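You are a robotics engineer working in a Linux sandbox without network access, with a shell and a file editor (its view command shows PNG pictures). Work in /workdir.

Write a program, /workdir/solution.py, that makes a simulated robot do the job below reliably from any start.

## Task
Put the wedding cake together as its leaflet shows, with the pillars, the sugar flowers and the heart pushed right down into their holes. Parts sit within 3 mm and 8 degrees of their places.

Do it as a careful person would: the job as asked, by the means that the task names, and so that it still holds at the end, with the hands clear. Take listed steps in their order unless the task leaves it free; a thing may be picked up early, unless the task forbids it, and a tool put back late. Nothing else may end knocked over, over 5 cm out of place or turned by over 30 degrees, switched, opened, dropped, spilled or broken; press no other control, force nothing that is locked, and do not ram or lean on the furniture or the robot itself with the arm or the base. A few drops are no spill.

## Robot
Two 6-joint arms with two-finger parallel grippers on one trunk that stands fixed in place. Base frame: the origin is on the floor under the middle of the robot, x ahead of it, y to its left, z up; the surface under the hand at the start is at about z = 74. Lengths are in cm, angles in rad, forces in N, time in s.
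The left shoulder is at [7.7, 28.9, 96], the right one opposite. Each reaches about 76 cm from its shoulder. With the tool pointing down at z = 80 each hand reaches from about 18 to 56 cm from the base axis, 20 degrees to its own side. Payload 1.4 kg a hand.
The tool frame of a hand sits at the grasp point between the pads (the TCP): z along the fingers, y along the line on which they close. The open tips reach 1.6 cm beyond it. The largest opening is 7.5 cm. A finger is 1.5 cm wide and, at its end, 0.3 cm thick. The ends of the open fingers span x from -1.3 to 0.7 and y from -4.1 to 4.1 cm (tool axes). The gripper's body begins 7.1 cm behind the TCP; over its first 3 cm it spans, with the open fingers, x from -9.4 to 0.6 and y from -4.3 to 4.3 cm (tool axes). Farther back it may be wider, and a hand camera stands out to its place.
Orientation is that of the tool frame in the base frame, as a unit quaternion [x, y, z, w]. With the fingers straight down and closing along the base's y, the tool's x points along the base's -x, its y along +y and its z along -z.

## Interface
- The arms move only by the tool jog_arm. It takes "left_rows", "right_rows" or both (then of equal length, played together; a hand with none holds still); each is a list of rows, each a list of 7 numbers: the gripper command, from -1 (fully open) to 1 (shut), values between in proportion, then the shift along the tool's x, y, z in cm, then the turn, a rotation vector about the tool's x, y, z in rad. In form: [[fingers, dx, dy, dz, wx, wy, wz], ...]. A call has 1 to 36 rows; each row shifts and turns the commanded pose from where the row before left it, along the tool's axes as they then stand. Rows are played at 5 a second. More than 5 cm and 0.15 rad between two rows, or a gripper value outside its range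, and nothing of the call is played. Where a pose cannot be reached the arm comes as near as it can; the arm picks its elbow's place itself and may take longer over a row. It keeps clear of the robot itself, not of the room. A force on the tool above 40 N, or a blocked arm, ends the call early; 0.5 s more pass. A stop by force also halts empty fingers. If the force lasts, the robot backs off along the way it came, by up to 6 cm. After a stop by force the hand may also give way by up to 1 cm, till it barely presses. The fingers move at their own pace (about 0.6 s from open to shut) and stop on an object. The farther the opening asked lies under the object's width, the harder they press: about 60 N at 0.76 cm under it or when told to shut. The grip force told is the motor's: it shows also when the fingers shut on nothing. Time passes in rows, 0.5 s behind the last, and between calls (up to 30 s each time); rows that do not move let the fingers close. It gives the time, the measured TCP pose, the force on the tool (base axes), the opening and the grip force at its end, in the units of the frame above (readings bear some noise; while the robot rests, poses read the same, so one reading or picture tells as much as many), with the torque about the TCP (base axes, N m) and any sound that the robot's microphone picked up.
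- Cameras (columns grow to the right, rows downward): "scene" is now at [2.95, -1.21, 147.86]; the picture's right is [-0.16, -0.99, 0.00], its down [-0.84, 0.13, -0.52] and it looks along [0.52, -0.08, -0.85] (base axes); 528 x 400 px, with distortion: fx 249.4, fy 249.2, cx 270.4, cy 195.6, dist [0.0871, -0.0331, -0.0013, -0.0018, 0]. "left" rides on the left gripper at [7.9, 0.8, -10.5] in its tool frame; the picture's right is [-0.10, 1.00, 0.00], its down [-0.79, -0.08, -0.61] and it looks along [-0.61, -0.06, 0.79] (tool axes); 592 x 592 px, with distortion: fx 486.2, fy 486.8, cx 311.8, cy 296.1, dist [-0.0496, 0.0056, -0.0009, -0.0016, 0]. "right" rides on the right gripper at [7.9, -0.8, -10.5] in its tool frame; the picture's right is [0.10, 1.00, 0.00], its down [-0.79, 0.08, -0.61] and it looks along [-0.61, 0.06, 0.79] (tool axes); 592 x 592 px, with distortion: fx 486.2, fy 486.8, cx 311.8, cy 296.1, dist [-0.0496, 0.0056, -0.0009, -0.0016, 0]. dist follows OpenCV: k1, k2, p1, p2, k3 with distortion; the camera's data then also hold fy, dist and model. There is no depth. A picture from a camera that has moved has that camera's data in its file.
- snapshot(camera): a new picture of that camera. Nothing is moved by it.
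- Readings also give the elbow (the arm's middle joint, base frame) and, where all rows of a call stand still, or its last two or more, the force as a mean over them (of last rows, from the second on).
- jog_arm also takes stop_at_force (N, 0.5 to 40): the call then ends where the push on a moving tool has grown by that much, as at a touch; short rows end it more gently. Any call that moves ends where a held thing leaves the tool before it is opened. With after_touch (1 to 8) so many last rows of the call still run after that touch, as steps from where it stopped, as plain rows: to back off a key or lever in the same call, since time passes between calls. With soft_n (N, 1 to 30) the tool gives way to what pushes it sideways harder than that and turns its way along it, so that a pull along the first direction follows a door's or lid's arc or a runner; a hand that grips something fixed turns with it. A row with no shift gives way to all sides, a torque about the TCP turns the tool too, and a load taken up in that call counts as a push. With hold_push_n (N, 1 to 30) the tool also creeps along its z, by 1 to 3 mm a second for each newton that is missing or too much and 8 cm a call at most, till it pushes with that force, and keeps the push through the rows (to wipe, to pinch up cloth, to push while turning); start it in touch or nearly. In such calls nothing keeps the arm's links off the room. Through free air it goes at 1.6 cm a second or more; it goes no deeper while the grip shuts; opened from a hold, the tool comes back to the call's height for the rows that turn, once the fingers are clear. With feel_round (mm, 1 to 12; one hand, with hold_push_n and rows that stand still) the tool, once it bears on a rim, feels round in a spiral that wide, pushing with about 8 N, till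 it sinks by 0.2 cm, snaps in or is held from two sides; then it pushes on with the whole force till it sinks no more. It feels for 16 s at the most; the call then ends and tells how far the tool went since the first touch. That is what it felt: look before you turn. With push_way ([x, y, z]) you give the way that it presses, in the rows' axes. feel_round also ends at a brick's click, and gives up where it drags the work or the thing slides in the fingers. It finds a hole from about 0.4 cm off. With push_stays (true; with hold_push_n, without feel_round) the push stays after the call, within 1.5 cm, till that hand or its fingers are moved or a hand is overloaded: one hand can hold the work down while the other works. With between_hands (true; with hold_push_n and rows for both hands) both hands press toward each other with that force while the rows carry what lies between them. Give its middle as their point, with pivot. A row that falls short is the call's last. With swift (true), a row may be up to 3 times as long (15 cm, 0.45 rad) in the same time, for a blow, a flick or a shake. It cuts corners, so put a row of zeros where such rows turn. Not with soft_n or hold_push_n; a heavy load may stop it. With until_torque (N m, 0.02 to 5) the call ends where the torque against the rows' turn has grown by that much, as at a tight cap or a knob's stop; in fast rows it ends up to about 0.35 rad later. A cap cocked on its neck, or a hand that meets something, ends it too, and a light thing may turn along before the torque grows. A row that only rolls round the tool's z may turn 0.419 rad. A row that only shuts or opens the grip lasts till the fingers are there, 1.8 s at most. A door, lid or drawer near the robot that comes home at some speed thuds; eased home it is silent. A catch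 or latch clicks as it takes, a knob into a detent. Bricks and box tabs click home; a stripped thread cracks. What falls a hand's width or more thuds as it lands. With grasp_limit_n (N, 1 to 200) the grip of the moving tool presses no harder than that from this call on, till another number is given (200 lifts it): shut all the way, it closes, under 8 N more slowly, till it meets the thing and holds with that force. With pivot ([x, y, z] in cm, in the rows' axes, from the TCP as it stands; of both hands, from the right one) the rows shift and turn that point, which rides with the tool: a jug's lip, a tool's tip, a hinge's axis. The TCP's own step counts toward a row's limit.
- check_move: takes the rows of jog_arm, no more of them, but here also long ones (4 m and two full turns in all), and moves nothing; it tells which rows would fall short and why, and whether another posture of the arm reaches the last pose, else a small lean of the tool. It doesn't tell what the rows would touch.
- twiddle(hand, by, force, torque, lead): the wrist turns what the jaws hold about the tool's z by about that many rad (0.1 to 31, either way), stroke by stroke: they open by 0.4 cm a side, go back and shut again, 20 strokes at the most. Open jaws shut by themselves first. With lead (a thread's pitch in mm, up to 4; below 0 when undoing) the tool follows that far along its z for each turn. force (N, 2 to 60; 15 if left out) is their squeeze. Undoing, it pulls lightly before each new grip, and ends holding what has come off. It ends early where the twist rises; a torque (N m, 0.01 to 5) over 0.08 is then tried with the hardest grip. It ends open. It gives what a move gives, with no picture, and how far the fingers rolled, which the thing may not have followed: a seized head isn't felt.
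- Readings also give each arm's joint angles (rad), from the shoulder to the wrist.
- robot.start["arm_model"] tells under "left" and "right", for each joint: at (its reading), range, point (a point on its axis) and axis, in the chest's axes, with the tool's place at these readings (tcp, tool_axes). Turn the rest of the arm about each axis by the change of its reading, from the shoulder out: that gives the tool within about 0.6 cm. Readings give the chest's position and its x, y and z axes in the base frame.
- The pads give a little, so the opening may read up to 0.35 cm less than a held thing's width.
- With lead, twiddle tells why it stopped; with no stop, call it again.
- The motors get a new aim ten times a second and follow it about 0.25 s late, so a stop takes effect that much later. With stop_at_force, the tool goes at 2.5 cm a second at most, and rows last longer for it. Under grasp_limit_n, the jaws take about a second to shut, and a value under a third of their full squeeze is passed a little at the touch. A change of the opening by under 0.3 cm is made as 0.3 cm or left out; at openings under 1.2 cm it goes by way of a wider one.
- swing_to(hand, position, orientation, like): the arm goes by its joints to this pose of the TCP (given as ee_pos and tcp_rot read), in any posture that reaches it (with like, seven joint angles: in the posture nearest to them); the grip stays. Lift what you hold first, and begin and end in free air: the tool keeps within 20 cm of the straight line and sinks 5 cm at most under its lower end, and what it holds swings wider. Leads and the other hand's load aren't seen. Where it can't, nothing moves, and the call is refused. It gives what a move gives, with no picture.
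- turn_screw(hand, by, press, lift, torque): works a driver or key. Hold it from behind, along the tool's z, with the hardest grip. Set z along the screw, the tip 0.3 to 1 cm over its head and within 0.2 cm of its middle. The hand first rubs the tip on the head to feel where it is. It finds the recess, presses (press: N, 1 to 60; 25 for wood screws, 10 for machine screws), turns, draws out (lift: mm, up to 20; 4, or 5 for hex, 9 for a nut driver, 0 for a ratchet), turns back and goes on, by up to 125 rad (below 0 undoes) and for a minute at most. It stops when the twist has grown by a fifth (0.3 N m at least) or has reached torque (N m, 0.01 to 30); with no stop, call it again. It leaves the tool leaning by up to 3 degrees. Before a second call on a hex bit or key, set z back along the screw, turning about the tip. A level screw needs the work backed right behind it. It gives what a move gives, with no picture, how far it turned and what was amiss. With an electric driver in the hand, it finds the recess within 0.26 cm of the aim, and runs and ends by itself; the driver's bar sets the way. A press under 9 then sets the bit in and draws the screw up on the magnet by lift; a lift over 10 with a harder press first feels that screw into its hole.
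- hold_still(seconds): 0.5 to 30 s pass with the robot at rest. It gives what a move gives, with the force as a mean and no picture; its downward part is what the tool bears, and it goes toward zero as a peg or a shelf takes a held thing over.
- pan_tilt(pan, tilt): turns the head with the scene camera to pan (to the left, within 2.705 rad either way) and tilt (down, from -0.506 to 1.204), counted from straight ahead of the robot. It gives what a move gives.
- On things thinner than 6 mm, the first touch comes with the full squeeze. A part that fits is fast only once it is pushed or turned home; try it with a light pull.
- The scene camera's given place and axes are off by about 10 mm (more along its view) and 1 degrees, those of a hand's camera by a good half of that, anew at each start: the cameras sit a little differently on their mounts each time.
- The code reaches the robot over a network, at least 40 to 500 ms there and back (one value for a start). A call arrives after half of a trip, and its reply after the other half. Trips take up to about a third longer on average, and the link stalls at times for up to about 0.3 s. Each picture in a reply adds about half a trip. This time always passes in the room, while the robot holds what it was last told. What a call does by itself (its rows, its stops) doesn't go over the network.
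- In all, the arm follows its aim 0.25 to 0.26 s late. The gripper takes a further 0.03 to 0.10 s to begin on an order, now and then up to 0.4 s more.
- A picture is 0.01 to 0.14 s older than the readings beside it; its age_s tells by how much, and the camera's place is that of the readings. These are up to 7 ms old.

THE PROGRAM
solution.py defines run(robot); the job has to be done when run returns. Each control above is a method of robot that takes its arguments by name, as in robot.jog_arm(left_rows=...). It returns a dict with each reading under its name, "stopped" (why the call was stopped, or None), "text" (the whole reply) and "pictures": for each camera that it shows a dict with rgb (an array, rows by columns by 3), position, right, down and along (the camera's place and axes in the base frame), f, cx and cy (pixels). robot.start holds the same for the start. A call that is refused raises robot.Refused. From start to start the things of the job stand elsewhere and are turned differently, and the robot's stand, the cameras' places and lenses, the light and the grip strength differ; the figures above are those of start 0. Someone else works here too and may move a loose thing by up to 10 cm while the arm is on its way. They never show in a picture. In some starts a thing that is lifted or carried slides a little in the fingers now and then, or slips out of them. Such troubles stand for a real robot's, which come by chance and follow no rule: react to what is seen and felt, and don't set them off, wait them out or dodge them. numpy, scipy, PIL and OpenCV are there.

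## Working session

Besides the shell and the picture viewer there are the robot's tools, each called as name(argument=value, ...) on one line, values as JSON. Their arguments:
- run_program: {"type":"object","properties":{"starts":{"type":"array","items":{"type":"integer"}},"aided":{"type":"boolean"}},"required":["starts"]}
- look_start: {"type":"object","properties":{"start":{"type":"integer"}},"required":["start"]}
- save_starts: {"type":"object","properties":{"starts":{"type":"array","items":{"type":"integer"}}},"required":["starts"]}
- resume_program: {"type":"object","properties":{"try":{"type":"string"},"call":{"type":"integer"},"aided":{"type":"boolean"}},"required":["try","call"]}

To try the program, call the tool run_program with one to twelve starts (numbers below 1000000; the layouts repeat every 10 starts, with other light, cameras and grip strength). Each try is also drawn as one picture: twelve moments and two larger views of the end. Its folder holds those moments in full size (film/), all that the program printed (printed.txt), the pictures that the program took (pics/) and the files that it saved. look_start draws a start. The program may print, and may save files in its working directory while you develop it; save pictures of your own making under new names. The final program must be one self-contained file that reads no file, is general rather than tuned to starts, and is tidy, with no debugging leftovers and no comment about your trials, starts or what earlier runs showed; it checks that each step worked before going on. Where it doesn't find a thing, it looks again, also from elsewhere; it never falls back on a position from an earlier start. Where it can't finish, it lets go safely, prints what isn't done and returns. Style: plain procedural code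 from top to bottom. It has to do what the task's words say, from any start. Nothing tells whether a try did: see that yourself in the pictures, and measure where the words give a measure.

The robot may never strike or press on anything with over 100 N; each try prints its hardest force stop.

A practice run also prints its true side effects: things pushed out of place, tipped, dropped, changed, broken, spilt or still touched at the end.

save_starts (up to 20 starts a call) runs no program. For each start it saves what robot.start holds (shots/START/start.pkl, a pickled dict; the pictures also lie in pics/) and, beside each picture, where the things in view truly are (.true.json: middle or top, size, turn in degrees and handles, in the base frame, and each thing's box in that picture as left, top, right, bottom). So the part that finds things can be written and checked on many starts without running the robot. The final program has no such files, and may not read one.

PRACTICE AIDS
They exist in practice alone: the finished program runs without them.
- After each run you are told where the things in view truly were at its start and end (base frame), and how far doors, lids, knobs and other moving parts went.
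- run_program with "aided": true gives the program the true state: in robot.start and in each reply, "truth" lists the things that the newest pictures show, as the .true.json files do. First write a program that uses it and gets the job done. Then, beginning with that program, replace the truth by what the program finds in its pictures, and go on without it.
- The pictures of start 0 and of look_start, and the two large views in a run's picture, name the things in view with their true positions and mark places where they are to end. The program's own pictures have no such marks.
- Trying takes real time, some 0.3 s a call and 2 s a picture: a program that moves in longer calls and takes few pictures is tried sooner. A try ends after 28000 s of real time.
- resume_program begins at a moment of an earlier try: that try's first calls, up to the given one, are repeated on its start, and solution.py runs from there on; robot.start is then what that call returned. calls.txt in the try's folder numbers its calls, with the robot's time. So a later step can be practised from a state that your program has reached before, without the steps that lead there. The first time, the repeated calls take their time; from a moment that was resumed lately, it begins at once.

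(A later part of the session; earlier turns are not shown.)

```bash
cd /workdir; cat dev/x_dev.py dev/z_end.py dev/e31.py dev/mock.py dev/off.py dev/o dev/lg mk; cat /tmp/seats.py; cat dev/c3_cal.py; sed -n 1,3p runs/035_start32/calls.txt; tail -3 runs/035_start32/calls.txt; ls runs/035_start32
```

```text
import pickle, time, io
DEV = Record(log=[], f=None, truth=None, off=np.zeros(3), n=0, keep=True)
def say(*a):
    if DEV.f is None: DEV.f = open('log.txt', 'w')
    def fmt(x):
        if isinstance(x, float): return '%.2f' % x
        if isinstance(x, np.ndarray): return '[' + ' '.join(('%.2f' % v).replace('0.', '.', int(abs(v) < .995)) for v in x.ravel()) + ']'
        if isinstance(x, (tuple, list)): return '(' + ' '.join(map(fmt, x)) + ')'
        if isinstance(x, dict): return ' '.join('%s:%s' % (k, fmt(v)) for k, v in x.items())
        return str(x)
    print(*map(fmt, a), file=DEV.f, flush=True)
NAMES = {'middle tier': 'middle cake tier', 'top tier': 'top cake tier', 'pillar': 'cake pillar', 'collar': 'pillar collar', 'rose': 'sugar rose', 'large rose': 'large sugar rose', 'rosebud': 'sugar rosebud', 'heart': 'heart topper'}
def dev_thing(t): return t and (t.kind.name, t.foot.copy(), t.axis.copy(), float(t.yaw), float(t.quality))
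def dev_truth(world, thing):
    if not thing or not DEV.truth: return ''
    c = thing.foot + thing.axis * thing.kind.shape[-1][1] / 2
    L = [t for t in DEV.truth if t['name'] == NAMES[thing.kind.name]]
    if not L: return 'T?'
    t = min(L, key=lambda t: norm(np.array(t['centre']) + DEV.off - c))
    return ('T', np.array(t['centre']) + DEV.off - c, 'tilt', t.get('tilt', 0), 'yaw', t.get('yaw'))
def keep(view, tag=None, **kw):
    d = {k: v for k, v in vars(view).items() if k not in ('arm', 'rgb', 'colours')}
    if DEV.keep: pickle.dump(dict(d, hand=view.arm.name if view.arm else None, errors=view.arm.errors if view.arm else None, table=getattr(view.arm, 'table_colour', None), tag=tag, step=DEV.n, truth=DEV.truth, off=DEV.off, png=cv2.imencode('.jpg', view.rgb[..., ::-1], [1, 97, cv2.IMWRITE_JPEG_SAMPLING_FACTOR, cv2.IMWRITE_JPEG_SAMPLING_FACTOR_444])[1], **kw), open('log.pkl', 'ab'))
    return view
def note(reply):
    return [x for x in reply['text'].split('\n') if not x.startswith(('left_', 'right_', 'chest', 'head pan', 'time_s', 'stops so far', 'left joints', 'right joints')) and x.strip()]
class Spy:
    def __init__(s, robot): s.r, s.start, s.Refused, s.calls = robot, robot.start, robot.Refused, 0
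    def __getattr__(s, name):
        def call(**k):
            r = getattr(s.r, name)(**k); s.calls += 1; DEV.truth = r.get('truth') or DEV.truth
            if name != 'snapshot' and (r['stopped'] or note(r)): say('!!', name, r['time_s'], str(r['stopped'])[:90], str(note(r))[:170])
            return r
        return call
class Pk(pickle.Pickler):
    def persistent_id(s, o): return o.name if any(o is k for k in KINDS) else None
class Un(pickle.Unpickler):
    def persistent_load(s, n): return next(k for k in KINDS if k.name == n)
def checkpoint(world, n):
    d = {k: v for k, v in vars(world).items() if k not in ('robot', 'reply')}
    Pk(open('w%s.pkl' % n, 'wb')).dump((d, DEV.off)); say('=== CHECKPOINT', n, 'call', world.robot.calls, 't', world.reply['time_s'], 'cpu', time.process_time())
def resume(robot, run, n, call=0):
    d, DEV.off = Un(open('/workdir/runs/%s/w%s.pkl' % (run, n), 'rb')).load(); w = Record(robot=Spy(robot), **d); w.robot.calls = call
    take_readings(w, robot.start); blind(w); return w
def blind(w):
    if 'truth' in w.robot.start and not getattr(w, 'blind', 0): w.blind = 1; w.robot.pan_tilt(pan=2.6, tilt=-.5); w.robot.snapshot(camera='scene')
def fresh(robot):
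    w = Record(robot=Spy(robot), arms={h: make_arm(robot.start, h) for h in HANDS}, things=[], fixtures={}, random=np.random.default_rng(0))
    take_readings(w, robot.start); say('ready', get_ready(w), w.cake, w.reply['time_s'])
    c = [t for t in DEV.truth or [] if t['name'] == 'bottom cake tier']
    if c: DEV.off = np.array([*(w.cake[:2] - c[0]['centre'][:2]), 0])
    blind(w); survey(w)
    for t in w.things: say('  found', dev_thing(t))
    w.seats = seats_of(w); return w
def steps(w, which):
    for n in which:
        DEV.n = n; checkpoint(w, n); ok = place(w, w.seats[n]); say('RESULT', n, w.seats[n].kind.name, ok)
        if not ok: return
    checkpoint(w, n + 1)
_run = run
def run(robot):
    import traceback
    try: _run(robot)
    except Exception: say('CRASH', traceback.format_exc()[-900:]); print('CRASH')
def run(robot):
    steps(resume(robot, '034_start32', 0, 126), range(4))
# kinematic stand-in for the robot: no pictures, perfect parts
class Mock:
    class Refused(Exception): pass
    calls=0
    def hold_still(s,seconds): return None
def mock(w):
    g=globals(); w.robot=Mock(); w.reply={'time_s':0.}; w.table=cv2.convexHull(np.float32([[w.cake[0]+a,w.cake[1]+b] for a in (-22,25) for b in (-60,60)]))
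    for a in w.arms.values(): a.aim=a.q; a.force=np.zeros(3)
    def play(world,arm,aims,**k):
        assert np.isfinite(aims).all(), 'nan aim'
        world.reply['time_s']+=.2*len(aims)+.8; arm.q=arm.aim=np.clip(aims[-1],JOINT_LOW,JOINT_HIGH); arm.pos,arm.rot=true_pose(arm,arm.q)
        arm.gap=(1-arm.grip)*3.75 if arm.grip<1 else world.width; return True
    def look(world,arm):
        world.reply['time_s']+=.5; v=Record(arm=arm,q=arm.q,heading=0.,gap=arm.gap,rgb=np.zeros((592,592,3),np.uint8),colours=None,dist=np.zeros(5),matrix=np.array([[486,0,311.],[0,486,296],[0,0,1]])); place_view(v); return v
    def fit_thing(world,t,views,reach): t.quality=.8; world.width=t.kind.width; return t
    def trace_stem(view,foot,axis,*a): return np.array([foot,foot+axis]),.1
    def find_again(*a): raise Exception('find_again')
    g.update(play=play,look=look,fit_thing=fit_thing,match=lambda *a:(np.zeros(3),.8,1.),anchor=lambda *a:True,trace_stem=trace_stem,keep=lambda v,*a,**k:v,find_again=find_again,take_readings=lambda *a:None)
    return w
import sys,pickle,os
_d=os.path.dirname(os.path.abspath(__file__))
import glob as _g
for _f in [_d+'/c1_kin.py',_d+'/c15_parts.py']+sorted(_g.glob(_d+'/c[2-9]*_*.py'),key=lambda f:f.replace('_','!'))+[_d+'/x_dev.py']: exec(compile(open(_f).read(),_f,'exec'))
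np.set_printoptions(precision=2,suppress=True,linewidth=200)
_st=pickle.load(open(_d+'/../shots/0/start.pkl','rb'))
def records(run):
    f=open(f'{_d}/../runs/{run}/log.pkl','rb')
    while True:
        try: d=pickle.load(f)
        except EOFError: return
        yield from d if isinstance(d,list) else [d]
def load(run,tag=None,step=None):
    out=[]
    for d in records(run):
        if tag and d['tag'] not in tag.split() or step is not None and d['step'] not in np.atleast_1d(step): continue
        v=Record(**d); v.rgb=cv2.imdecode(v.png,1)
        if 'step' in d: v.rgb=np.ascontiguousarray(v.rgb[...,::-1])
        v.arm=None; v.colours=None
        if v.hand: v.arm=make_arm(_st,v.hand); set_errors(v.arm,v.errors); v.arm.table_colour=getattr(v,'table',None)
        out.append(v)
    return out
def show(ims,cols=3,name='a',scale=1,flip=False):
    ims=[np.ascontiguousarray(i[::-1,::-1]) if flip else i for i in ims]
    H=max(i.shape[0] for i in ims); W=max(i.shape[1] for i in ims)
    ims=[np.pad(i,((0,H-i.shape[0]),(0,W-i.shape[1]),(0,0))) for i in ims]
    while len(ims)%cols: ims.append(ims[0]*0)
    m=np.vstack([np.hstack(ims[i:i+cols]) for i in range(0,len(ims),cols)])
    if scale!=1: m=cv2.resize(m,None,fx=scale,fy=scale,interpolation=cv2.INTER_AREA if scale<1 else cv2.INTER_CUBIC)
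    cv2.imwrite(f'{_d}/../v/{name}.png',m[:,:,::-1])
RUNS=['032_start%d'%s for s in (20,21,22,23,24)]+['031_start15']+['032_start%d'%s for s in (26,27,28,29)]
def scene(run):
    V=load(run); a,b,cake=pickle.load(open(f'{_d}/../runs/{run}/cal2.pkl','rb')); T=[]
    for v in V[1:]: set_errors(v.arm,a if v.hand=='left' else b); place_view(v)
    for v in V:
        for t in v.truth or []:
            if not any(u['name']==t['name'] and norm(np.subtract(u['centre'],t['centre']))<.5 for u in T): T.append(dict(t))
    c=[t for t in T if t['name']=='bottom cake tier'][0]; a=cake[2]-np.radians(c['yaw']+90); c0=np.array([*c['centre'][:2],0])
    for t in T: t['p']=turn(2,a)@(t['centre']-c0)+[*cake[:2],0]; t['a']=np.radians(t['yaw'])+a
    return V[1:],cake,T,V[0]
import json
def pic_views(run, arms):
    out=[]; last={}
    for f in sorted(_g.glob(f'{_d}/../runs/{run}/pics/*.png')):
        h=f.split('_')[-1][:-4]
        if h=='scene' or '/000_' in f: continue
        d=json.load(open(f[:-4]+'.json')); arm=arms[h]
        v=Record(arm=arm,file=f,rgb=cv2.imread(f)[:,:,::-1],dist=np.array(d['dist'],float),matrix=np.array([[d['f'],0,d['cx']],[0,d['fy'],d['cy']],[0,0,1]]),pos=np.array(d['position']),rot=np.column_stack([d['right'],d['down'],d['along']]),gap=7.5)
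        rot=v.rot@arm.mount_rot.T; v.q=nominal_joints(arm,v.pos-rot@arm.mount_pos,rot); v.heading=np.sign(v.q-last.get(h,v.q)); last[h]=v.q; place_view(v); out.append(v)
    return out

def world_of(run):
    V,cake,T,H=scene(run)
    for h in HANDS:
        vs=[v for v in V if v.hand==h]; tc=table_colour(vs,cake)
        for v in vs: v.arm.table_colour=tc
    w=Record(cake=cake,things=[],fixtures=dict(cake=[(*cake[:2],0,0,0,9.9,82.2),(*cake[:2],0,0,0,12,75.2)]),random=np.random.default_rng(0))
    return w,V,T
COL={1:(40,90,50),2:(80,120,255),4:(255,255,255),8:(170,110,50),16:(0,255,0),32:(255,230,0),64:(255,100,200),128:(255,0,0),256:(30,30,30),0:(0,0,80)}
def paint(v):
    c=colours(v); im=np.zeros(c.shape+(3,),np.uint8)
    for k,x in COL.items(): im[c==k]=x
    return im
def overlay(v,things,im=None,col=(0,255,255)):
    im=v.rgb.copy() if im is None else im
    for t in things:
        if (middle_of(t)-v.pos)@v.rot[:,2]<6: continue
        for c,p in t.kind.looks: cv2.polylines(im,[cv2.convexHull(np.int32(8*project(v,t.foot+p@frame_of(t).T)))],True,{'collar':(255,0,0),'heart':(255,0,255),'rosebud':(0,0,255)}.get(t.kind.name,col),1,cv2.LINE_AA,3)
    return im
def layout(i):
    d=pickle.load(open(_d+'/layouts.pkl','rb'))[i]; K={k.name:k for k in KINDS}
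    w=Record(cake=d['cake'],fixtures=d['fixtures'],things=[make_thing(K[n],f,a,y) for n,f,a,y in d['things']],random=np.random.default_rng(0),arms={h:make_arm(_st,h) for h in HANDS},T=d['T'])
    for a,e in zip(w.arms.values(),d['errors']):
        set_errors(a,e); a.q=np.array([0.75*a.side,-0.3,1.6,1.4,0,0]); a.gap=7.5; a.pos,a.rot=true_pose(a,a.q)
    return w
def plan_picture(w,S=5):
    im=np.full((62*S,130*S,3),230,np.uint8); P=lambda p:(int((65-p[1])*S),int((80-p[0])*S))
    for name,ss in w.fixtures.items():
        for x,y,yaw,l,wd,r,top in ss:
            if r: cv2.circle(im,P((x,y)),int(r*S),(120,120,120),1)
            else: cv2.polylines(im,[np.int32([P(np.array([x,y,0])+turn(2,yaw)@[a*l,b*wd,0]) for a,b in ((1,1),(1,-1),(-1,-1),(-1,1))])],True,(120,120,120),1)
    C={'middle tier':(200,150,150),'top tier':(200,150,150),'pillar':(0,0,0),'heart':(255,0,255),'collar':(200,150,0),'large rose':(255,0,0),'rose':(255,100,160),'rosebud':(0,150,0)}
    for t in w.things:
        m=middle_of(t); cv2.circle(im,P(m),int(t.kind.spot[1]*S),C[t.kind.name],-1 if t.axis[2]>.95 else 2); cv2.line(im,P(m),P(t.foot),(0,0,0),2)
        if t.axis[2]<.95: cv2.putText(im,'%d'%np.degrees(np.arccos(t.axis[2].clip(-1,1))),P(m+[2,-1.5,0]),0,.4,(0,0,200))
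    for a in w.arms.values():
        cv2.circle(im,P(a.base),int(59.7*S),(150,200,255),1)
    return im

DEV.f=sys.stdout
def th(d): return make_thing(next(k for k in KINDS if k.name==d[0]),d[1],d[2],d[3])
def crop(v,p,half=3.,size=240,im=None):
    """upright crop round a point"""
    c=project(v,p); u=project(v,p+.1*(UP-unit(p-v.pos)*unit(p-v.pos)[2]))-c; u=unit(u); r=np.array([-u[1],u[0]]); s=half*v.matrix[0,0]/((p-v.pos)@v.rot[:,2])/(size/2)
    M=np.column_stack([r*s,-u*s,c-r*s*size/2+u*s*size/2]); return cv2.warpAffine(v.rgb if im is None else im,M,(size,size),flags=cv2.INTER_LINEAR|cv2.WARP_INVERSE_MAP),cv2.invertAffineTransform(M)
def mark(im,M,v,pts,col,line=False):
    P=project(v,np.atleast_2d(pts))@M[:,:2].T+M[:,2]
    if line: cv2.polylines(im,[np.int32(8*P)],False,col,1,cv2.LINE_AA,3)
    else:
        for p in P: cv2.circle(im,tuple(np.int32(8*p)),12,col,-1,cv2.LINE_AA,3)
def stems(V,size=200):
    out=[]
    for v in V:
        im,M=crop(v,v.hole+(1+v.radius)*UP,2+2*v.radius,size); mark(im,M,v,v.hole,(0,255,0)); mark(im,M,v,v.guess[0],(255,255,0)); mark(im,M,v,v.line,(255,0,0),True); cv2.putText(im,'%d%s'%(v.step,v.hand[0]),(2,12),0,.45,(0,0,255)); out.append(im)
    return out
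def fits(V,size=200):
    out=[]
    for v in V:
        t=th(v.thing); im,M=crop(v,middle_of(t),2.5+t.kind.spot[1]*1.2+2*(t.kind is PILLAR),size)
        for c,p in t.kind.looks: cv2.polylines(im,[cv2.convexHull(np.int32(8*(project(v,t.foot+p@frame_of(t).T)@M[:,:2].T+M[:,2])))],True,(0,255,255),1,cv2.LINE_AA,3)
        cv2.putText(im,'%d%s %s %.2f'%(v.step,v.hand[0],v.tag,v.thing[4]),(2,12),0,.45,(255,255,0)); out.append(im)
    return out
#!/bin/bash
cd /workdir; rm -f v/a.png; python3 -c "exec(open('/workdir/dev/off.py').read().replace('os.path.dirname(os.path.abspath(__file__))','\"/workdir/dev\"'));import sys;exec(sys.stdin.read())"
#!/bin/bash
# newest log (or of run $1), optional grep pattern $2
cd /workdir; d=$(ls -d runs/${1:-}* | tail -1); grep -E "${2:-.}" $d/log.txt | cut -c1-${W:-200}
#!/bin/bash
cd /workdir; cat dev/c1_kin.py dev/c15_parts.py $(python3 -c "import glob;print(*sorted(glob.glob('dev/c[2-9]*_*.py'),key=lambda f:f.replace('_','!')))") dev/x_dev.py "$@" dev/z_end.py > /workdir/solution.py; python3 -m py_compile solution.py; rm -f v/a.png
def seats_of(w):
    H=cake_holes(w.cake); c=np.array([*w.cake[:2],0]); S=[(LARGE_ROSE,H[9])]
    S+=[(PILLAR,h) for h in H[[6,7,8]]]+[(COLLAR,h+3.5*UP) for h in H[[6,7,8]]]+[(ROSE,h) for h in H[[0,5,1,4,2,3]]]
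    S+=[(MIDDLE_TIER,c+87.7*UP),(TOP_TIER,c+96.2*UP)]+[(BUD,c+h+93.4*UP) for h in ring(4.5,[60,300,180])]+[(HEART,c+98.6*UP)]
    return S


# ---------------------------------------------------------------- calibrating on the bottom tier

CAKE_TOP = 82.2

# The bottom tier's holes: six for roses, three for pillars, one for the large rose.
CAKE_HOLES = np.vstack([ring(8.1, [30, 90, 150, 210, 270, 330]), ring(4.6, [0, 120, 240]), [[0, 0, 0]]])
HOLE_WIDTHS = np.array([0.6] * 6 + [1.7] * 3 + [0.6])


def cake_holes(cake):
    return CAKE_HOLES @ turn(2, cake[2]).T + [cake[0], cake[1], CAKE_TOP]


def dark_spots(view):
    """Round dark spots on an even, lighter ground: column, row and area of each."""
    grey = cv2.GaussianBlur(view.rgb.astype(np.float32).mean(2), (0, 0), 0.8)
    ground = cv2.morphologyEx(grey, cv2.MORPH_CLOSE, np.ones((75, 75), np.uint8))
    count, labels, stats, _ = cv2.connectedComponentsWithStats((grey < 0.62 * ground).astype(np.uint8))
    spots = []
    for i in range(1, count):
        x, y, w, h, area = stats[i]
        if area < 15 or max(w, h) > 85 or area < 0.5 * w * h or min(x, y) < 6 \
                or x + w > grey.shape[1] - 6 or y + h > grey.shape[0] - 6:
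            continue
        box = np.s_[y - 6:y + h + 6, x - 6:x + w + 6]
        spot = (labels[box] == i).astype(np.uint8)
        near = cv2.dilate(spot, np.ones((7, 7), np.uint8))
        around = grey[box][cv2.dilate(spot, np.ones((13, 13), np.uint8)) > near]
        level = np.median(around)
        if around.min() < 0.72 * level or level < 45 or grey[box][spot > 0].min() > 0.45 * level:
            continue
        weight = np.clip((0.85 - grey[box] / level) / 0.4, 0, 1) * near
        rows, columns = np.mgrid[box]
        spots.append([(columns * weight).sum() / weight.sum(), (rows * weight).sum() / weight.sum(), weight.sum()])
    return np.array(spots).reshape(-1, 3)


def holes_on_level(view, z, spots=None):
    """The dark spots taken as holes in a level top at height z: pixels, places and widths."""
    spots = dark_spots(view) if spots is None else spots
    if not len(spots):
        return np.zeros((0, 2)), np.zeros((0, 3)), np.zeros(0)
    places = on_level(view, spots[:, :2], z)
    depth = (places - view.pos) @ view.rot[:, 2]
    area = spots[:, 2] * np.abs(depth) ** 3 / abs(view.pos[2] - z) / view.matrix[0, 0] ** 2
    return spots[:, :2], places, 2 * np.sqrt(area / np.pi)


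def match_holes(view, holes, widths, reach):
    """Pair the picture's holes with the known ones, which may seem shifted by up to `reach`."""
    pixels, places, seen_widths = holes_on_level(view, holes[0, 2])
    unlike = 99 * (np.abs(np.log(seen_widths[:, None] / widths)) > 0.4)
    offsets = places[:, None] - holes
    slack = 0.3 + 0.28 * reach
    best, pairs = 0, (pixels[:0], np.zeros(0, int))
    for shift in offsets[norm(offsets) + unlike < reach]:
        misses = norm(offsets - shift) + unlike
        good = misses.min(1) < slack
        score = (1.3 * slack - misses.min(1)[good]).sum()
        if score > best:
            best, pairs = score, (pixels[good], misses.argmin(1)[good])
    return pairs


def find_fingertips(views):
    """The two open fingertips, as the dark points that stay put from picture to picture."""
    grey = np.percentile([view.rgb.mean(2) for view in views], 93, axis=0).astype(np.float32)
    level = 0.28 * np.median(grey[150:200, 200:420]) + 0.72 * np.percentile(grey[300:420], 10)
    fine = cv2.resize(grey[150:350], None, fx=4, fy=4)
    _, labels, stats, _ = cv2.connectedComponentsWithStats((fine < level).astype(np.uint8))
    tips = []
    for i in 1 + np.argsort(-stats[1:, 4])[:2]:
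        rows, columns = np.nonzero(labels[:, 400:2000] == i)
        if len(rows):
            tips.append([(columns[rows < rows.min() + 12].mean() + 400.5) / 4 - 0.5, rows.min() / 4 + 149.5])
    tips = np.array(sorted(tips))
    if len(tips) < 2 or not 220 < tips[1, 0] - tips[0, 0] < 350 or abs(tips[1, 1] - tips[0, 1]) > 45:
        return None
    return straighten(views[0], tips)[:, :2]


def calibrate(world):
    """Fit both arms' errors and the cake's place to all sights of the cake's holes so far."""
    arms = [arm for arm in world.arms.values() if arm.sights]
    data = []
    for arm in arms:
        q, heading = (np.array([getattr(sight, key) for sight in arm.sights]) for key in ("q", "heading"))
        which = np.concatenate([np.full(len(sight.holes), i) for i, sight in enumerate(arm.sights)])
        data.append((q, heading, gravity_torque(arm, q), which, np.concatenate([s.holes for s in arm.sights]),
                     np.vstack([sight.rays for sight in arm.sights])))

    def misses(values):
        out = [values[3:], (values[:3] - world.cake_guess) / [4, 4, 0.2]]
        holes = cake_holes(values[:3])
        for arm, part, (q, heading, torque, which, index, rays) in zip(arms, values[3:].reshape(len(arms), -1), data):
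            set_errors(arm, part * ERROR_SIZE)
            pos, rot = true_pose(arm, q, heading, torque)
            local = (np.einsum("nji,nj->ni", rot[which], holes[index] - pos[which]) - arm.cam_pos) @ arm.cam_rot
            out.append(486 * (local[:, :2] / local[:, 2:] - rays).ravel())
            if arm.tips is not None:
                local = (FINGERTIP * [[1, -1, 1], [1, 1, 1]] - arm.cam_pos) @ arm.cam_rot
                out.append(900 * (local[:, :2] / local[:, 2:] - arm.tips).ravel())
        return np.concatenate(out)

    first = np.concatenate([world.cake] + [arm.errors / ERROR_SIZE for arm in arms])
    fit = least_squares(misses, first, loss="soft_l1", f_scale=2.5, max_nfev=25)
    world.cake = fit.x[:3]
    left = misses(fit.x)[len(first):]
    take_readings(world, world.reply)
    return float(np.percentile(np.abs(left), 95))


def add_sight(world, view, reach):
    pixels, index = match_holes(view, cake_holes(world.cake), HOLE_WIDTHS, reach)
    if len(set(index)) == len(index) >= 5:
        view.arm.sights.append(Record(q=view.q, heading=view.heading, holes=index,
                                      rays=straighten(view, pixels)[:, :2]))
        return True
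    return False
1 0.9 s swing_to
2 1.9 s swing_to
3 4.9 s jog_arm
292 518.8 s jog_arm
293 519.0 s snapshot
294 519.5 s snapshot
calls.txt
film
film.png
log.pkl
log.txt
pics
printed.txt
solution.py
w0.pkl
w1.pkl
w2.pkl
w3.pkl
w4.pkl
```

```bash
cd /workdir; ls dev/old; cat dev/old/e17.py; grep -l -i collar dev/old/e*.py; ls start0/pics; cat runs/035_start32/log.txt | cut -c1-220 | head -70
```

```text
c2_old.py
c7_old.py
cal1.py
cal2.py
cal3.py
cal4.py
cal5.py
cal6.py
calD.pkl
calV.pkl
e1.py
e10.py
e11.py
e12.py
e13.py
e14.py
e15.py
e16.py
e17.py
e18.py
e19.py
e2.py
e20.py
e21.py
e22.py
e23.py
e3.py
e4.py
e5.py
e6.py
e7.py
e8.py
e9.py
ev.py
kin.py
t.py
x_dev2.py
x_dev_old.py
def sink(w, arm, point, depth, rows=3):
    start = arm.q; step = -depth / levers(arm, point)[2, 1]; e = np.eye(6)[1]
    play(w, arm, [start + e * (step * (i + 1) / rows + FRICTION[1] * np.sign(step)) for i in range(rows)] + [start + e * (step + FRICTION[1] * np.sign(step)), start + e * step])
def run(robot):
    w, L, R = restore(robot, '006_start3'); start3(w); holes = cake_holes(w.cake); name = 'middle cake tier'
    for thing, hole in zip(w.things[:3], holes[[8, 6, 7]]): thing.foot = np.array([*hole[:2], 75.2])
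    thing = w.things[6]; C0 = np.array([45.5, -5, 87.7]); ax = ring(1, [60])[0]; pe = ring(1, [330])[0]
    say(travel(w, R, joints_for(R, *aim_camera(R, C0, 1.0, .8, 33, -.2))))
    for n, (a, b, yaw) in enumerate([(0, 0, 0), (0, .2, 0), (0, 0, 2.5), (.2, 0, 0), (-.2, 0, 0)]):
        t = tr(w, name)[0]; c = np.array(t['centre']); thing = make_thing(MIDDLE_TIER, c - 4.75 * UP); C = C0 + (2.3 + a) * ax + b * pe
        w.things = [x for x in w.things if x.kind is not MIDDLE_TIER]
        rot0 = leaning(np.radians(t['yaw'] + 90 - 30), .6); H = thing.foot + 8 * UP; p = H - rot0 @ PINCH; L.grip = .2
        if n == 0: assert travel(w, L, joints_for(L, p - 5 * rot0[:, 2], rot0))
        slide(w, L, p, rot0); nudge(w, L, PINCH, H, .1); set_opening(w, L, 0, 11); L.load = Record(kind=MIDDLE_TIER, foot=(thing.foot - L.pos) @ L.rot * [1, 0, 1], axis=unit(UP @ L.rot * [1, 0, 1]))
        take_readings(w, w.robot.hold_still(seconds=1)); L.weight = 4.0; slide(w, L, p + 4 * UP, rot0, .3); state(w, L, name, L.pos, '--- lifted %s' % ((a, b, yaw),))
        T = rotation(np.cross(UP, ax) * .17)
        rot = T @ turn(2, np.radians(-90 + yaw - tr(w, name)[0]['yaw'])) @ L.rot; off = 1.86 * (T @ ax) @ rot; tip = L.load.foot + off
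        if n == 0: assert travel(w, L, joints_for(L, C - rot @ tip + 3.5 * UP, rot))
        slide(w, L, C - rot @ tip + 1.5 * UP, rot, .3)
        for k in range(2):
            t = tr(w, name)[0]; tilt = np.radians(t['tilt']); T = rotation(np.cross(UP, ax) * tilt)
            tip = (np.array(t['centre']) + T @ (-4.75 * UP + 1.86 * ax) - L.pos) @ L.rot; rot = turn(2, np.radians(-90 + yaw - t['yaw'])) @ L.rot
            if abs(-90 + yaw - t['yaw']) > .7: slide(w, L, C - rot @ tip + 1 * UP, rot, .3)
            say(nudge(w, L, tip, C + [0, 0, .7], .06, .3)); state(w, L, name, L.pos, 'over')
        keep(look(w, L), 'over'); keep(look(w, R), 'over')
        for k in range(2): sink(w, L, tip, (L.pos + L.rot @ tip - C)[2] + .5 + .5 * k); state(w, L, name, L.pos, 'down'); say('    tip', L.pos + L.rot @ tip - C)
        keep(look(w, R), 'down')
        L.weight = 0; L.load = None; p, r = L.pos, L.rot; pre = [1.0, .7, 1.3, 1, 1][n]
        q = joints_for(L, p + pre * ax, r); q = L.q + (q - joints_for(L, p, r))
        play(w, L, [q]); state(w, L, name, C, 'preload'); L.grip = 1 - 1.45 / 3.75; play(w, L, [q] * 6); state(w, L, name, C, 'caged'); keep(look(w, R), 'cage')
        take_readings(w, robot.hold_still(seconds=1.5)); state(w, L, name, C, 'caged'); keep(look(w, R), 'cage')
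        slide(w, L, p - 1.0 * ax, r, .15); state(w, L, name, C, 'lowered')
        set_opening(w, L, 4.5); state(w, L, name, C, 'released'); keep(look(w, R), 'rel')
        slide(w, L, L.pos - 4 * L.rot[:, 2], rot); state(w, L, name, C, 'released')
dev/old/e20.py
dev/old/e6.py
dev/old/ev.py
000_left.json
000_left.png
000_right.json
000_right.png
000_scene.json
000_scene.png
=== CHECKPOINT 0 call 128 t 214.80 cpu 0.51
FETCH large rose [44.79 -4.82 82.20] left:[-9.30 2.10 2.20 2.00 1.90 1.80 1.60 1.30] right:[1.90 2.10 2.20 2.00 1.90 1.80 1.60 1.10]
  inspect right (large rose [48.66 -22.30 74.04] [.00 .00 1.00] 0.00 0.70) was [48.94 -22.18 77.85] (T [.03 .08 -.14] tilt 2 yaw 134.00)
  plan 4.37 True right t 235.30
  last look [.03 .11 .07] 0.58 1.00
  last look [.01 -.02 .00] 0.56 1.00
  at grip [-.07 -.06 .08] [2.20 -.20 .10]
  lifted gap 3.89 lean 0.53 pinch [-.19 .00 1.11] (T [-.40 -.21 .68] tilt 1 yaw 134.00)
  over (2.19 30.00) t 256.10
    sight r True 0.28 moved [-.05 .08 .11] tip [-.16 .12 1.93] axis [.00 -.01 1.00]
  watch ([.39 -.81 -.44] 25.88 1.17) t 262.90
    sight l True 0.40 moved [.06 .03 -.10] tip [-.11 .16 1.83] axis [-.01 -.02 1.00]
   aim 0 miss [-.42 -.05 .43] doubt 0.08
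    sight r True 0.26 moved [.07 -.10 .03] tip [.31 .02 1.20] axis [-.02 -.01 1.00]
    sight l True 0.39 moved [.00 .00 -.01] tip [.31 .02 1.20] axis [-.04 -.02 1.00]
   aim 1 miss [.04 -.17 .00] doubt 0.06
    sight r True 0.26 moved [-.01 .02 .03] tip [.25 .13 1.22] axis [-.03 -.03 1.00]
    sight l True 0.40 moved [.02 .01 -.01] tip [.26 .14 1.22] axis [-.04 -.03 1.00]
   aim 2 miss [-.02 -.04 .00] doubt 0.06
  sunk [-.09 -.05 -.16]
  TAP 0 [.03 -.02 -1.05] IN 3.89 [1.10 .30 .90] t 277.60
  push [.04 -.03 .28] [.20 .10 -.10] 3.89 (T [-.10 .00 .10] tilt 1 yaw 154.00)
  push [.18 .09 -.03] [-.30 .00 1.00] 3.89 (T [.10 .00 -.20] tilt 0 yaw 154.00)
  left (T [.10 .00 -.10] tilt 0 yaw 154.00)
RESULT 0 large rose True
=== CHECKPOINT 1 call 169 t 286.00 cpu 4.42
FETCH pillar [49.39 -4.79 82.20] left:[-9.10 -9.00 1.90 1.80 1.60 1.40 .60 .60] right:[-9.10 2.20 2.00 1.80 1.60 1.40 1.30 1.10]
  inspect left (pillar [43.81 34.06 74.61] [.00 .00 1.00] 0.00 0.78) was [44.20 33.96 82.52] (T [.18 -.28 -.16] tilt 0 yaw -94.00)
  plan 4.08 True left t 304.10
  last look [.13 .11 .21] 0.49 1.00
  last look [.10 -.21 .12] 0.36 1.00
  at grip [.03 -.02 -.06] [-.10 .00 .20]
  lifted gap 1.51 lean 0.53 pinch [-.16 .00 .94] (T [-.55 -.19 3.11] tilt 1 yaw -94.00)
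  over (2.07 340.00) t 325.70
    sight l True 0.21 moved [-.08 -.20 .07] tip [-.13 -.18 1.58] axis [.00 -.00 1.00]
  watch ([.25 .88 -.41] 21.80 1.34) t 334.70
    sight r True 0.24 moved [-.25 .07 .10] tip [-.35 -.10 1.71] axis [.00 .00 1.00]
   aim 0 miss [-.59 .10 .31] doubt 0.10
    sight l True 0.20 moved [.01 .04 .32] tip [.19 -.10 1.00] axis [-.01 -.00 1.00]
    sight r True 0.20 moved [-.02 .01 -.01] tip [.18 -.10 .99] axis [-.01 -.00 1.00]
   aim 1 miss [.01 .05 .00] doubt 0.08
  sunk [-.18 .10 .30]
  TAP 0 [-.12 .17 -2.44] IN 1.51 [-4.00 2.50 -1.50] t 344.50
  push [-.12 .10 .68] [.40 .00 .90] 1.51 (T [.10 -.13 .45] tilt 1 yaw -124.00)
  push [-.11 .10 .17] [-3.80 3.80 1.50] 1.51 (T [.00 -.13 -.05] tilt 1 yaw -124.00)
  left (T [.00 -.03 -.05] tilt 0 yaw -124.00)
RESULT 1 pillar True
=== CHECKPOINT 2 call 206 t 353.60 cpu 7.81
FETCH pillar [42.47 -.85 82.20] left:[1.80 2.20 2.00 1.90 1.70 1.60 1.50 1.30] right:[2.00 2.10 2.00 1.90 1.70 1.60 1.40 .80]
  inspect left (pillar [49.95 33.55 74.55] [.00 .00 1.00] 0.00 0.74) was [50.37 33.56 82.51] (T [.04 -.27 -.10] tilt 0 yaw -94.00)
  plan 4.34 True left t 375.40
  last look [.09 .06 .10] 0.55 1.00
  last look [.08 .03 .10] 0.46 1.00
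  at grip [.18 .06 .27] [-.80 -.70 .00]
  lifted gap 1.48 lean 0.36 pinch [.14 .00 1.19] (T [-.64 -.26 3.19] tilt 2 yaw -93.00)
  over (2.19 320.00) t 399.20
    sight l True 0.29 moved [-.14 -.14 .51] tip [.17 -.32 2.32] axis [-.01 .01 1.00]
  watch ([.40 .80 -.45] 23.39 1.34) t 405.80
    sight r True 0.22 moved [-.28 .15 -.08] tip [-.06 -.03 2.18] axis [-.01 .01 1.00]
  watch ([.84 .23 -.48] 22.94 1.29) t 416.00
    sight r True 0.25 moved [.01 -.04 .05] tip [-.05 -.04 2.18] axis [-.01 .01 1.00]
   aim 0 miss [-.31 .18 .78] doubt 0.08
    sight l True 0.15 moved [.02 .02 2.04] tip [.12 -.10 .97] axis [-.01 -.01 1.00]
    sight r True 0.28 moved [.02 -.08 -.01] tip [.16 -.15 .97] axis [-.01 -.00 1.00]
   aim 1 miss [-.04 .02 .00] doubt 0.08
  sunk [-.15 .13 -.16]
  TAP 0 [.09 -.01 -1.57] IN 1.48 [-3.10 1.40 -.90] t 425.70
  push [.05 .08 .53] [-1.60 1.30 -.50] 1.48 (T [.12 -.07 .55] tilt 0 yaw -143.00)
  push [.05 .06 -.07] [-1.20 2.40 1.20] 1.48 (T [.12 -.07 -.05] tilt 0 yaw -143.00)
  left (T [.02 .03 .05] tilt 0 yaw -143.00)
```

View /workdir/runs/035_start32/film.png

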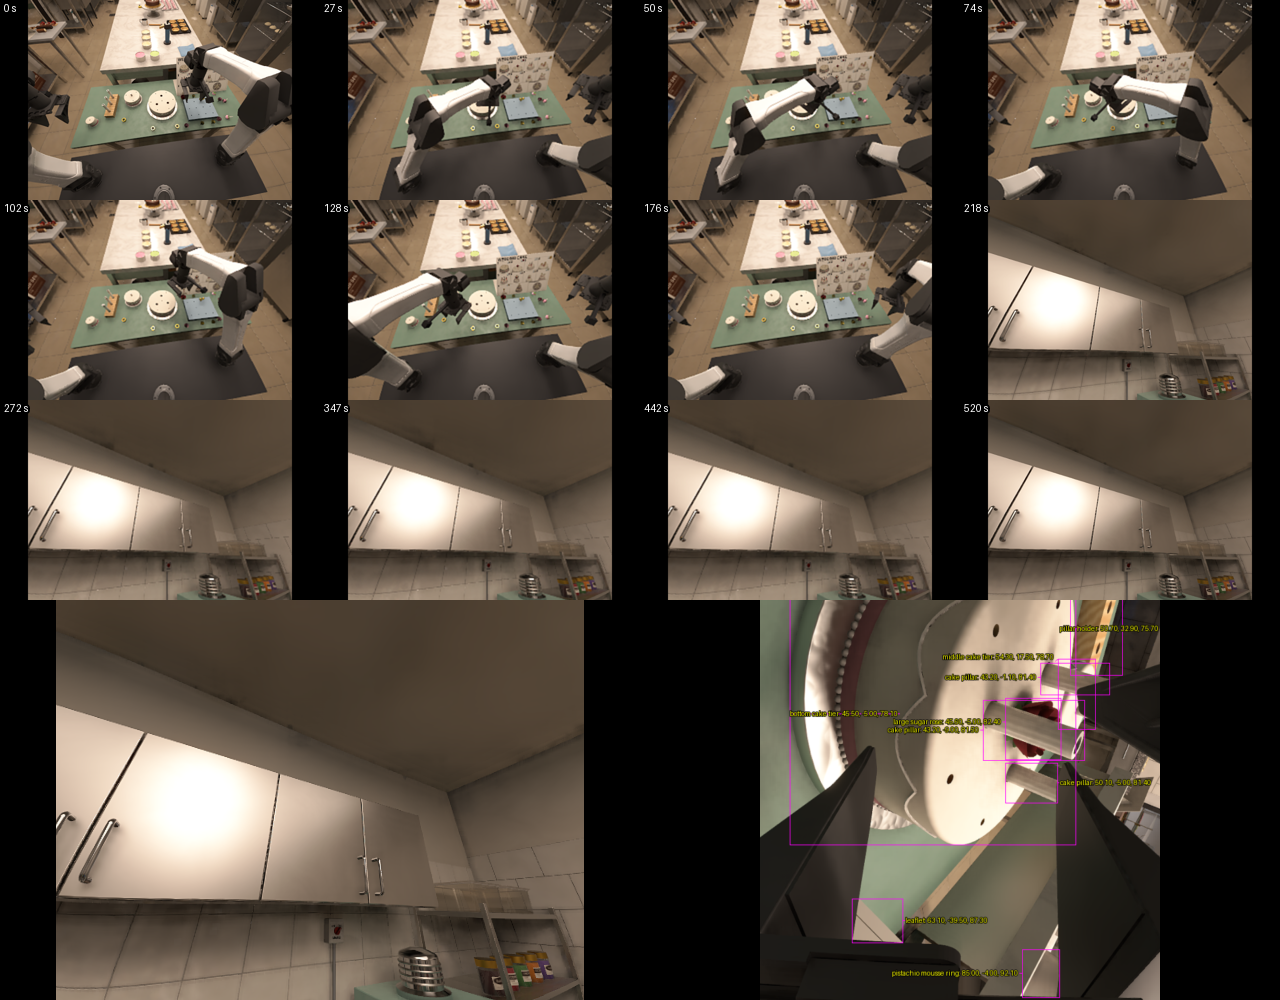

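```bash
cd /workdir; cat dev/old/e20.py; echo ------; cat dev/old/e23.py | head -40; cat dev/ed.py; tail -25 runs/035_start32/log.txt | cut -c1-200; nproc
```

```text
def run(robot):
    w, L, R = restore(robot, '006_start3'); start3(w); holes = cake_holes(w.cake)
    for thing, hole in zip(w.things[:3], holes[[8, 6, 7]]): thing.foot = np.array([*hole[:2], 75.2])
    name = 'pillar collar'; collars = w.things[3:5]
    for thing, target in zip(collars, ([43.2, -1, 87.7], [50.1, -5, 87.7])):
        target = np.array(target); dev_pick(w, L, thing, .55, 5); state(w, L, name, L.pos, 'lifted')
        things = w.things; w.things = [t for t in things if norm(t.foot[:2] - target[:2]) > 1]
        rot = peck_test(w, L, R, name, .8, target, (0, .1, .15, .2, .25, .3, 0), np.arange(-1.2, 0, .2)); dev_home(w, L, R, name, target, rot, 1.5); w.things = things
------
_cal = calibrate
def calibrate(w):
    t = time.process_time(); e = _cal(w); say('cal', e, w.cake, w.cake_guess, [(len(a.sights), a.tips is not None) for a in w.arms.values()], 'cpu', time.process_time() - t, 't', w.reply['time_s']); return e
def run(robot):
    w = Record(robot=robot, arms={h: make_arm(robot.start, h) for h in HANDS}, things=[], fixtures={}, random=np.random.default_rng(0))
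    take_readings(w, robot.start)
    ok = get_ready(w); say('ready', ok, w.reply['time_s'], time.process_time())
    pickle.dump((w.arms['left'].errors, w.arms['right'].errors, w.cake), open('cal.pkl', 'wb'))
    _snap = robot.snapshot; last = {}
    def snap(**k):
        r = _snap(**k); last['t'] = r.get('truth'); return r
    w.robot = Record(snapshot=snap, jog_arm=robot.jog_arm, swing_to=robot.swing_to, Refused=robot.Refused, start=robot.start)
    keep(look(w), 'head', truth=last['t'])
    for arm in w.arms.values():
        for x, y in ((-13, 48), (5, 48), (5, 36), (-13, 36), (-13, 22), (5, 22), (5, 10), (-13, 8)):
            v = look_down(w, arm, np.array([w.cake[0] + x, w.cake[1] + y * arm.side, 76.]), 38)
            if v: keep(v, 'survey', truth=last['t'], target=(x, y * arm.side)); say(x, y * arm.side, v.pos, v.tool_pos)
        park(w, arm)
    say('done', w.reply['time_s'], time.process_time())
def sub(p,*pairs):
    p='/workdir/dev/'+p; s=open(p).read()
    for a,b in zip(pairs[::2],pairs[1::2]):
        assert s.count(a)==1,(p,a,s.count(a)); s=s.replace(a,b)
    open(p,'w').write(s)
def between(p,a,b,new):
    p='/workdir/dev/'+p; s=open(p).read(); i=s.index(a); j=s.index(b,i+1) if b else len(s)
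    open(p,'w').write(s[:i]+new+s[j:])
  last look [.14 -.63 .13] 0.42 1.00
  last look [.02 .04 .04] 0.41 1.00
  at grip [-.23 -.02 .05] [-1.60 -.90 1.00]
  lifted gap 1.48 lean 0.52 pinch [-.34 -.00 1.17] (T [-.75 -.44 3.07] tilt 2 yaw -93.00)
  over (2.17 330.00) t 483.20
    sight l True 0.32 moved [.01 .02 -.53] tip [-.06 .26 2.03] axis [-.00 -.00 1.00]
  watch ([.46 .78 -.42] 20.24 1.53) t 489.60
    sight r True 0.35 moved [-.11 .06 .23] tip [-.17 .34 2.21] axis [-.01 -.00 1.00]
   aim 0 miss [-.37 .56 .81] doubt 0.10
    sight l True 0.26 moved [-.07 -.09 .48] tip [.19 -.36 1.05] axis [-.01 .01 1.00]
    sight r True 0.35 moved [.02 -.01 -.08] tip [.20 -.37 1.01] axis [-.00 .01 1.00]
   aim 1 miss [.04 -.19 .00] doubt 0.08
    sight l True 0.25 moved [-.07 -.10 .60] tip [.07 -.22 .94] axis [-.00 .00 1.00]
    sight r True 0.38 moved [-.02 .01 .41] tip [.06 -.21 1.11] axis [.00 .00 1.00]
   aim 2 miss [-.12 -.01 .00] doubt 0.07
    sight l True 0.27 moved [-.03 -.05 .40] tip [.10 -.20 1.12] axis [-.00 -.00 1.00]
    sight r True 0.40 moved [-.00 .00 .20] tip [.10 -.19 1.19] axis [-.01 .00 1.00]
   aim 3 miss [-.08 .01 .00] doubt 0.07
  sunk [-.11 .06 .05]
  TAP 0 [.03 .01 -1.56] IN 1.48 [1.40 -1.50 .30] t 509.60
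  push [-.04 .08 .50] [-.90 -.20 -.10] 1.48 (T [-.02 -.10 .35] tilt 1 yaw -133.00)
  push [-.01 .06 .05] [.10 -1.80 2.90] 1.48 (T [-.02 -.00 -.05] tilt 1 yaw -133.00)
  left (T [-.02 -.00 .05] tilt 0 yaw -133.00)
RESULT 3 pillar True
=== CHECKPOINT 4 call 294 t 518.80 cpu 20.37
2
```

```bash
cd /workdir; dev/lg 020 | head -50; ls runs
```

```text
[45.44 -4.84 87.7 ] [45.44 -4.84  0.01] [{'name': 'cake pillar', 'centre': [43.2, -9.0, 81.4], 'size': [1.6, 1.6, 12.5], 'yaw': -156.0, 'tilt': 0, 'foot_top_z': [75.2, 87.7]}, {'name': 'cake pillar', 
True
pick middle tier score 1.628 heading -0.700
  arrive [-0.51  0.14 -0.52]
  arrive [-0.31  0.14 -0.03]
  nudged [-0.05 -0.07 -0.07]
  lifted [-0.47  0.11  2.26] 0.970
lifted t 201.400 tcp [42.98 23.43 84.87] obj [43.  23.3 81. ] tilt 2 yaw -68.000 in tool [ 1.71 -0.04  3.48] gap 0.970 gf 8.400 F [ 0.9  0.1 -5.6]
[{'name': 'middle cake tier', 'centre': [43.0, 23.3, 81.0], 'size': [13.8, 13.8, 9.5], 'yaw': -68.0, 'tilt': 2, 'foot_top_z': [76.0, 86.0]}]
[ 0.04 -0.    0.07]
over t 215.200 tcp [45.61 -5.06 96.32] obj [45.4 -4.8 92.5] tilt 2 yaw -90.000 in tool [ 1.98 -0.01  3.28] gap 0.970 gf 7.500 F [ 3.7 -3.5 -1.8]
[ 0.01 -0.02  0.09]
over t 220.400 tcp [45.65 -5.06 96.48] obj [45.4 -4.9 92.7] tilt 1 yaw -90.000 in tool [ 1.91 -0.08  3.27] gap 0.970 gf 7.200 F [-3.4  2.1 -6.7]
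limit 7 t 222.100 tcp [45.63 -5.06 96.48] obj [45.4 -4.9 92.7] tilt 1 yaw -90.000 in tool [ 1.91 -0.07  3.28] gap 0.970 gf 7.900 F [ 2.6 -1.2 -3.7]
limit 4 t 223.500 tcp [45.62 -5.06 96.47] obj [45.4 -4.9 92.7] tilt 2 yaw -90.000 in tool [ 1.9  -0.06  3.27] gap 0.970 gf 8.000 F [ 1.3  0.  -3.4]
limit 2 t 224.900 tcp [45.57 -5.   96.33] obj [45.4 -4.9 92.5] tilt 1 yaw -85.000 in tool [ 1.84 -0.03  3.36] gap 0.970 gf 6.000 F [ 4.7 -2.7 -1.3]
released t 226.400 tcp [45.48 -4.98 96.15] obj [45.3 -5.  92.4] tilt 0 yaw -84.000 in tool [ 1.68 -0.09  3.35] gap 2.980 gf 0.100 F [ 0.9 -0.7  0. ]
released t 228.500 tcp [44.43 -2.96 99.91] obj [45.3 -5.  92.4] tilt 0 yaw -84.000 in tool [1.22 0.02 7.73] gap 2.980 gf 0.100 F [ 4.5 -3.8  1. ]
002_start1
003_start3
004_start3
005_start1
005_start3
005_start6
006_start3
007_start3
008_start3
009_start3
010_start3
011_start3
012_start3
013_start3
014_start3
015_start3
016_start3
017_start3
018_start3
019_start3
020_start3
021_start3
022_start3
023_start3
024_start3
025_start3
026_start3
027_start3
028_start3
029_start3
030_start10
030_start11
030_start12
030_start13
030_start14
030_start15
030_start16
030_start17
030_start18
030_start19
031_start15
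032_start20
032_start21
032_start22
032_start23
032_start24
032_start26
032_start27
032_start28
032_start29
033_start32
034_start32
035_start32
```

```bash
cd /workdir; for r in 025 026 027 028 029; do echo == $r; grep -c . runs/${r}_start3/log.txt; grep -l collar runs/${r}_start3/log.txt; done; sed -n '/def peck_test/,/^def [a-oq-z]/p' dev/old/x_dev*.py | head -50; W=170 dev/lg 027 | head -40
```

```text
== 025
30
== 026
104
== 027
21
runs/027_start3/log.txt
== 028
153
== 029
def peck_test(w, A, B, name, half, target, offs, head, depth=.9, hover=.9):
    rng = np.random.default_rng(0)
    rots, score = seat_postures(w, A, A.load, target, np.atleast_1d(head)); rot = rots[score.argmax()]; head = np.atleast_1d(head)[score.argmax()]; say('seat', score.max(), head)
    assert travel(w, A, joints_for(A, target - rot @ A.load.foot + 3 * UP, rot)); say(watch(w, B, target + UP, head))
    for n, off in enumerate(offs):
        ang = rng.uniform(0, 6.3); off = off * np.array([np.cos(ang), np.sin(ang), 0])
        for k in range(5):
            t = tr(w, name, A.pos)[0]; e = np.array(t['centre']) - half * (A.rot @ A.load.axis); A.load.foot = (e - A.pos) @ A.rot
            if n == k == 0: keep(look(w, A), 'high', target=target, foot=A.load.foot); keep(look(w, B), 'high'); slide(w, A, target - rot @ A.load.foot + 1.2 * UP, rot); continue
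            lv = levers(A, A.load.foot)[:, 1]; goal = target + off + lv / lv[2] * (e - target)[2]
            if norm(e - goal) < .07 and .4 < e[2] - target[2] < 1.5: break
            nudge(w, A, A.load.foot, target + off + lv / lv[2] * hover, .04, .25, 3)
        if n == 0: keep(look(w, A), 'hover', target=target, foot=A.load.foot); keep(look(w, B), 'hover')
        sink(w, A, A.load.foot, e[2] - target[2] + depth, 4); t = tr(w, name, A.pos)[0]; tip = np.array(t['centre']) - half * UP - target
        say('PECK', name, 'aim', (e - goal + off)[:2], round(norm(e - goal + off), 2), 'tip', tip, 'tilt', t['tilt'], 'gap', A.gap, w.reply[A.name + '_grip_force'], 'IN' if tip[2] < -.35 else 'out')
        if n < len(offs) - 1: sink(w, A, A.load.foot, tip[2] - hover - .1, 3)
    keep(look(w, A), 'down'); keep(look(w, B), 'down')
    return rot
def dev_home(w, A, B, name, target, rot, depth):
pick collar score 1.404 heading 5.585
  arrive [-0.32  0.12 -0.23]
  arrive [-0.73  0.58  0.2 ]
  nudged [ 0.77 -0.56 -0.18]
  lifted [-0.11  0.03  4.8 ] 2.550
lifted t 201.800 tcp [31.81 10.56 80.55] obj [32.3 10.  79.6] tilt 0 yaw 8.000 in tool [-0.14 -0.12  1.19] gap 2.550 gf 25.500 F [ 0.4 -0.4  0.3]
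seat 2.185 -0.600
watch 1.047 0.750 31 [ 0.43  0.79 -0.44] 1.315
True
PECK pillar collar aim [-0.09  0.19] 0.210 tip [ 0.   0.  -0.5] tilt 2 gap 2.550 25.600 IN
PECK pillar collar aim [ 0.1  -0.01] 0.100 tip [0.  0.1 0. ] tilt 1 gap 2.550 25.300 out
PECK pillar collar aim [ 0.1  -0.01] 0.100 tip [0.2 0.  0. ] tilt 1 gap 2.550 25.000 out
PECK pillar collar aim [0.15 0.05] 0.160 tip [0.2 0.  0. ] tilt 1 gap 2.550 25.500 out
PECK pillar collar aim [ 0.08 -0.2 ] 0.210 tip [ 0.1 -0.2  0. ] tilt 0 gap 2.550 25.000 out
PECK pillar collar aim [ 0.21 -0.12] 0.250 tip [ 0.2 -0.2  0. ] tilt 0 gap 2.550 25.500 out
PECK pillar collar aim [-0.01  0.  ] 0.010 tip [-0.1  0.1 -0.8] tilt 2 gap 2.550 25.300 IN
pushed t 302.000 tcp [42.83 -0.61 87.95] obj [43.2 -1.  87.1] tilt 1 yaw 14.000 in tool [-0.04 -0.12  1.  ] gap 2.550 gf 25.500 F [-1.5  0.1  0.6]
open t 303.200 tcp [42.84 -0.6  87.96] obj [43.2 -0.9 83. ] tilt 0 yaw 21.000 in tool [ 2.03 -0.1   4.55] gap 3.650 gf 0.000 F [-0.6  1.1  0.1]
left t 305.000 tcp [41.36  0.48 91.08] obj [43.2 -0.9 83. ] tilt 0 yaw 21.000 in tool [ 1.95 -0.23  8.17] gap 3.650 gf 0.000 F [ 0.2 -0.7 -0.6]
pick collar score 1.317 heading 0.698
!! 308.800 None ["left hand out of reach, approached as far as the arm can: row 13 (row 13: the arm would meet the robot's body; short by 1.1 cm and 0.017 rad)"]grep: runs/029_start3/log.txt: No such file or directory
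grep: runs/029_start3/log.txt: No such file or directory
```

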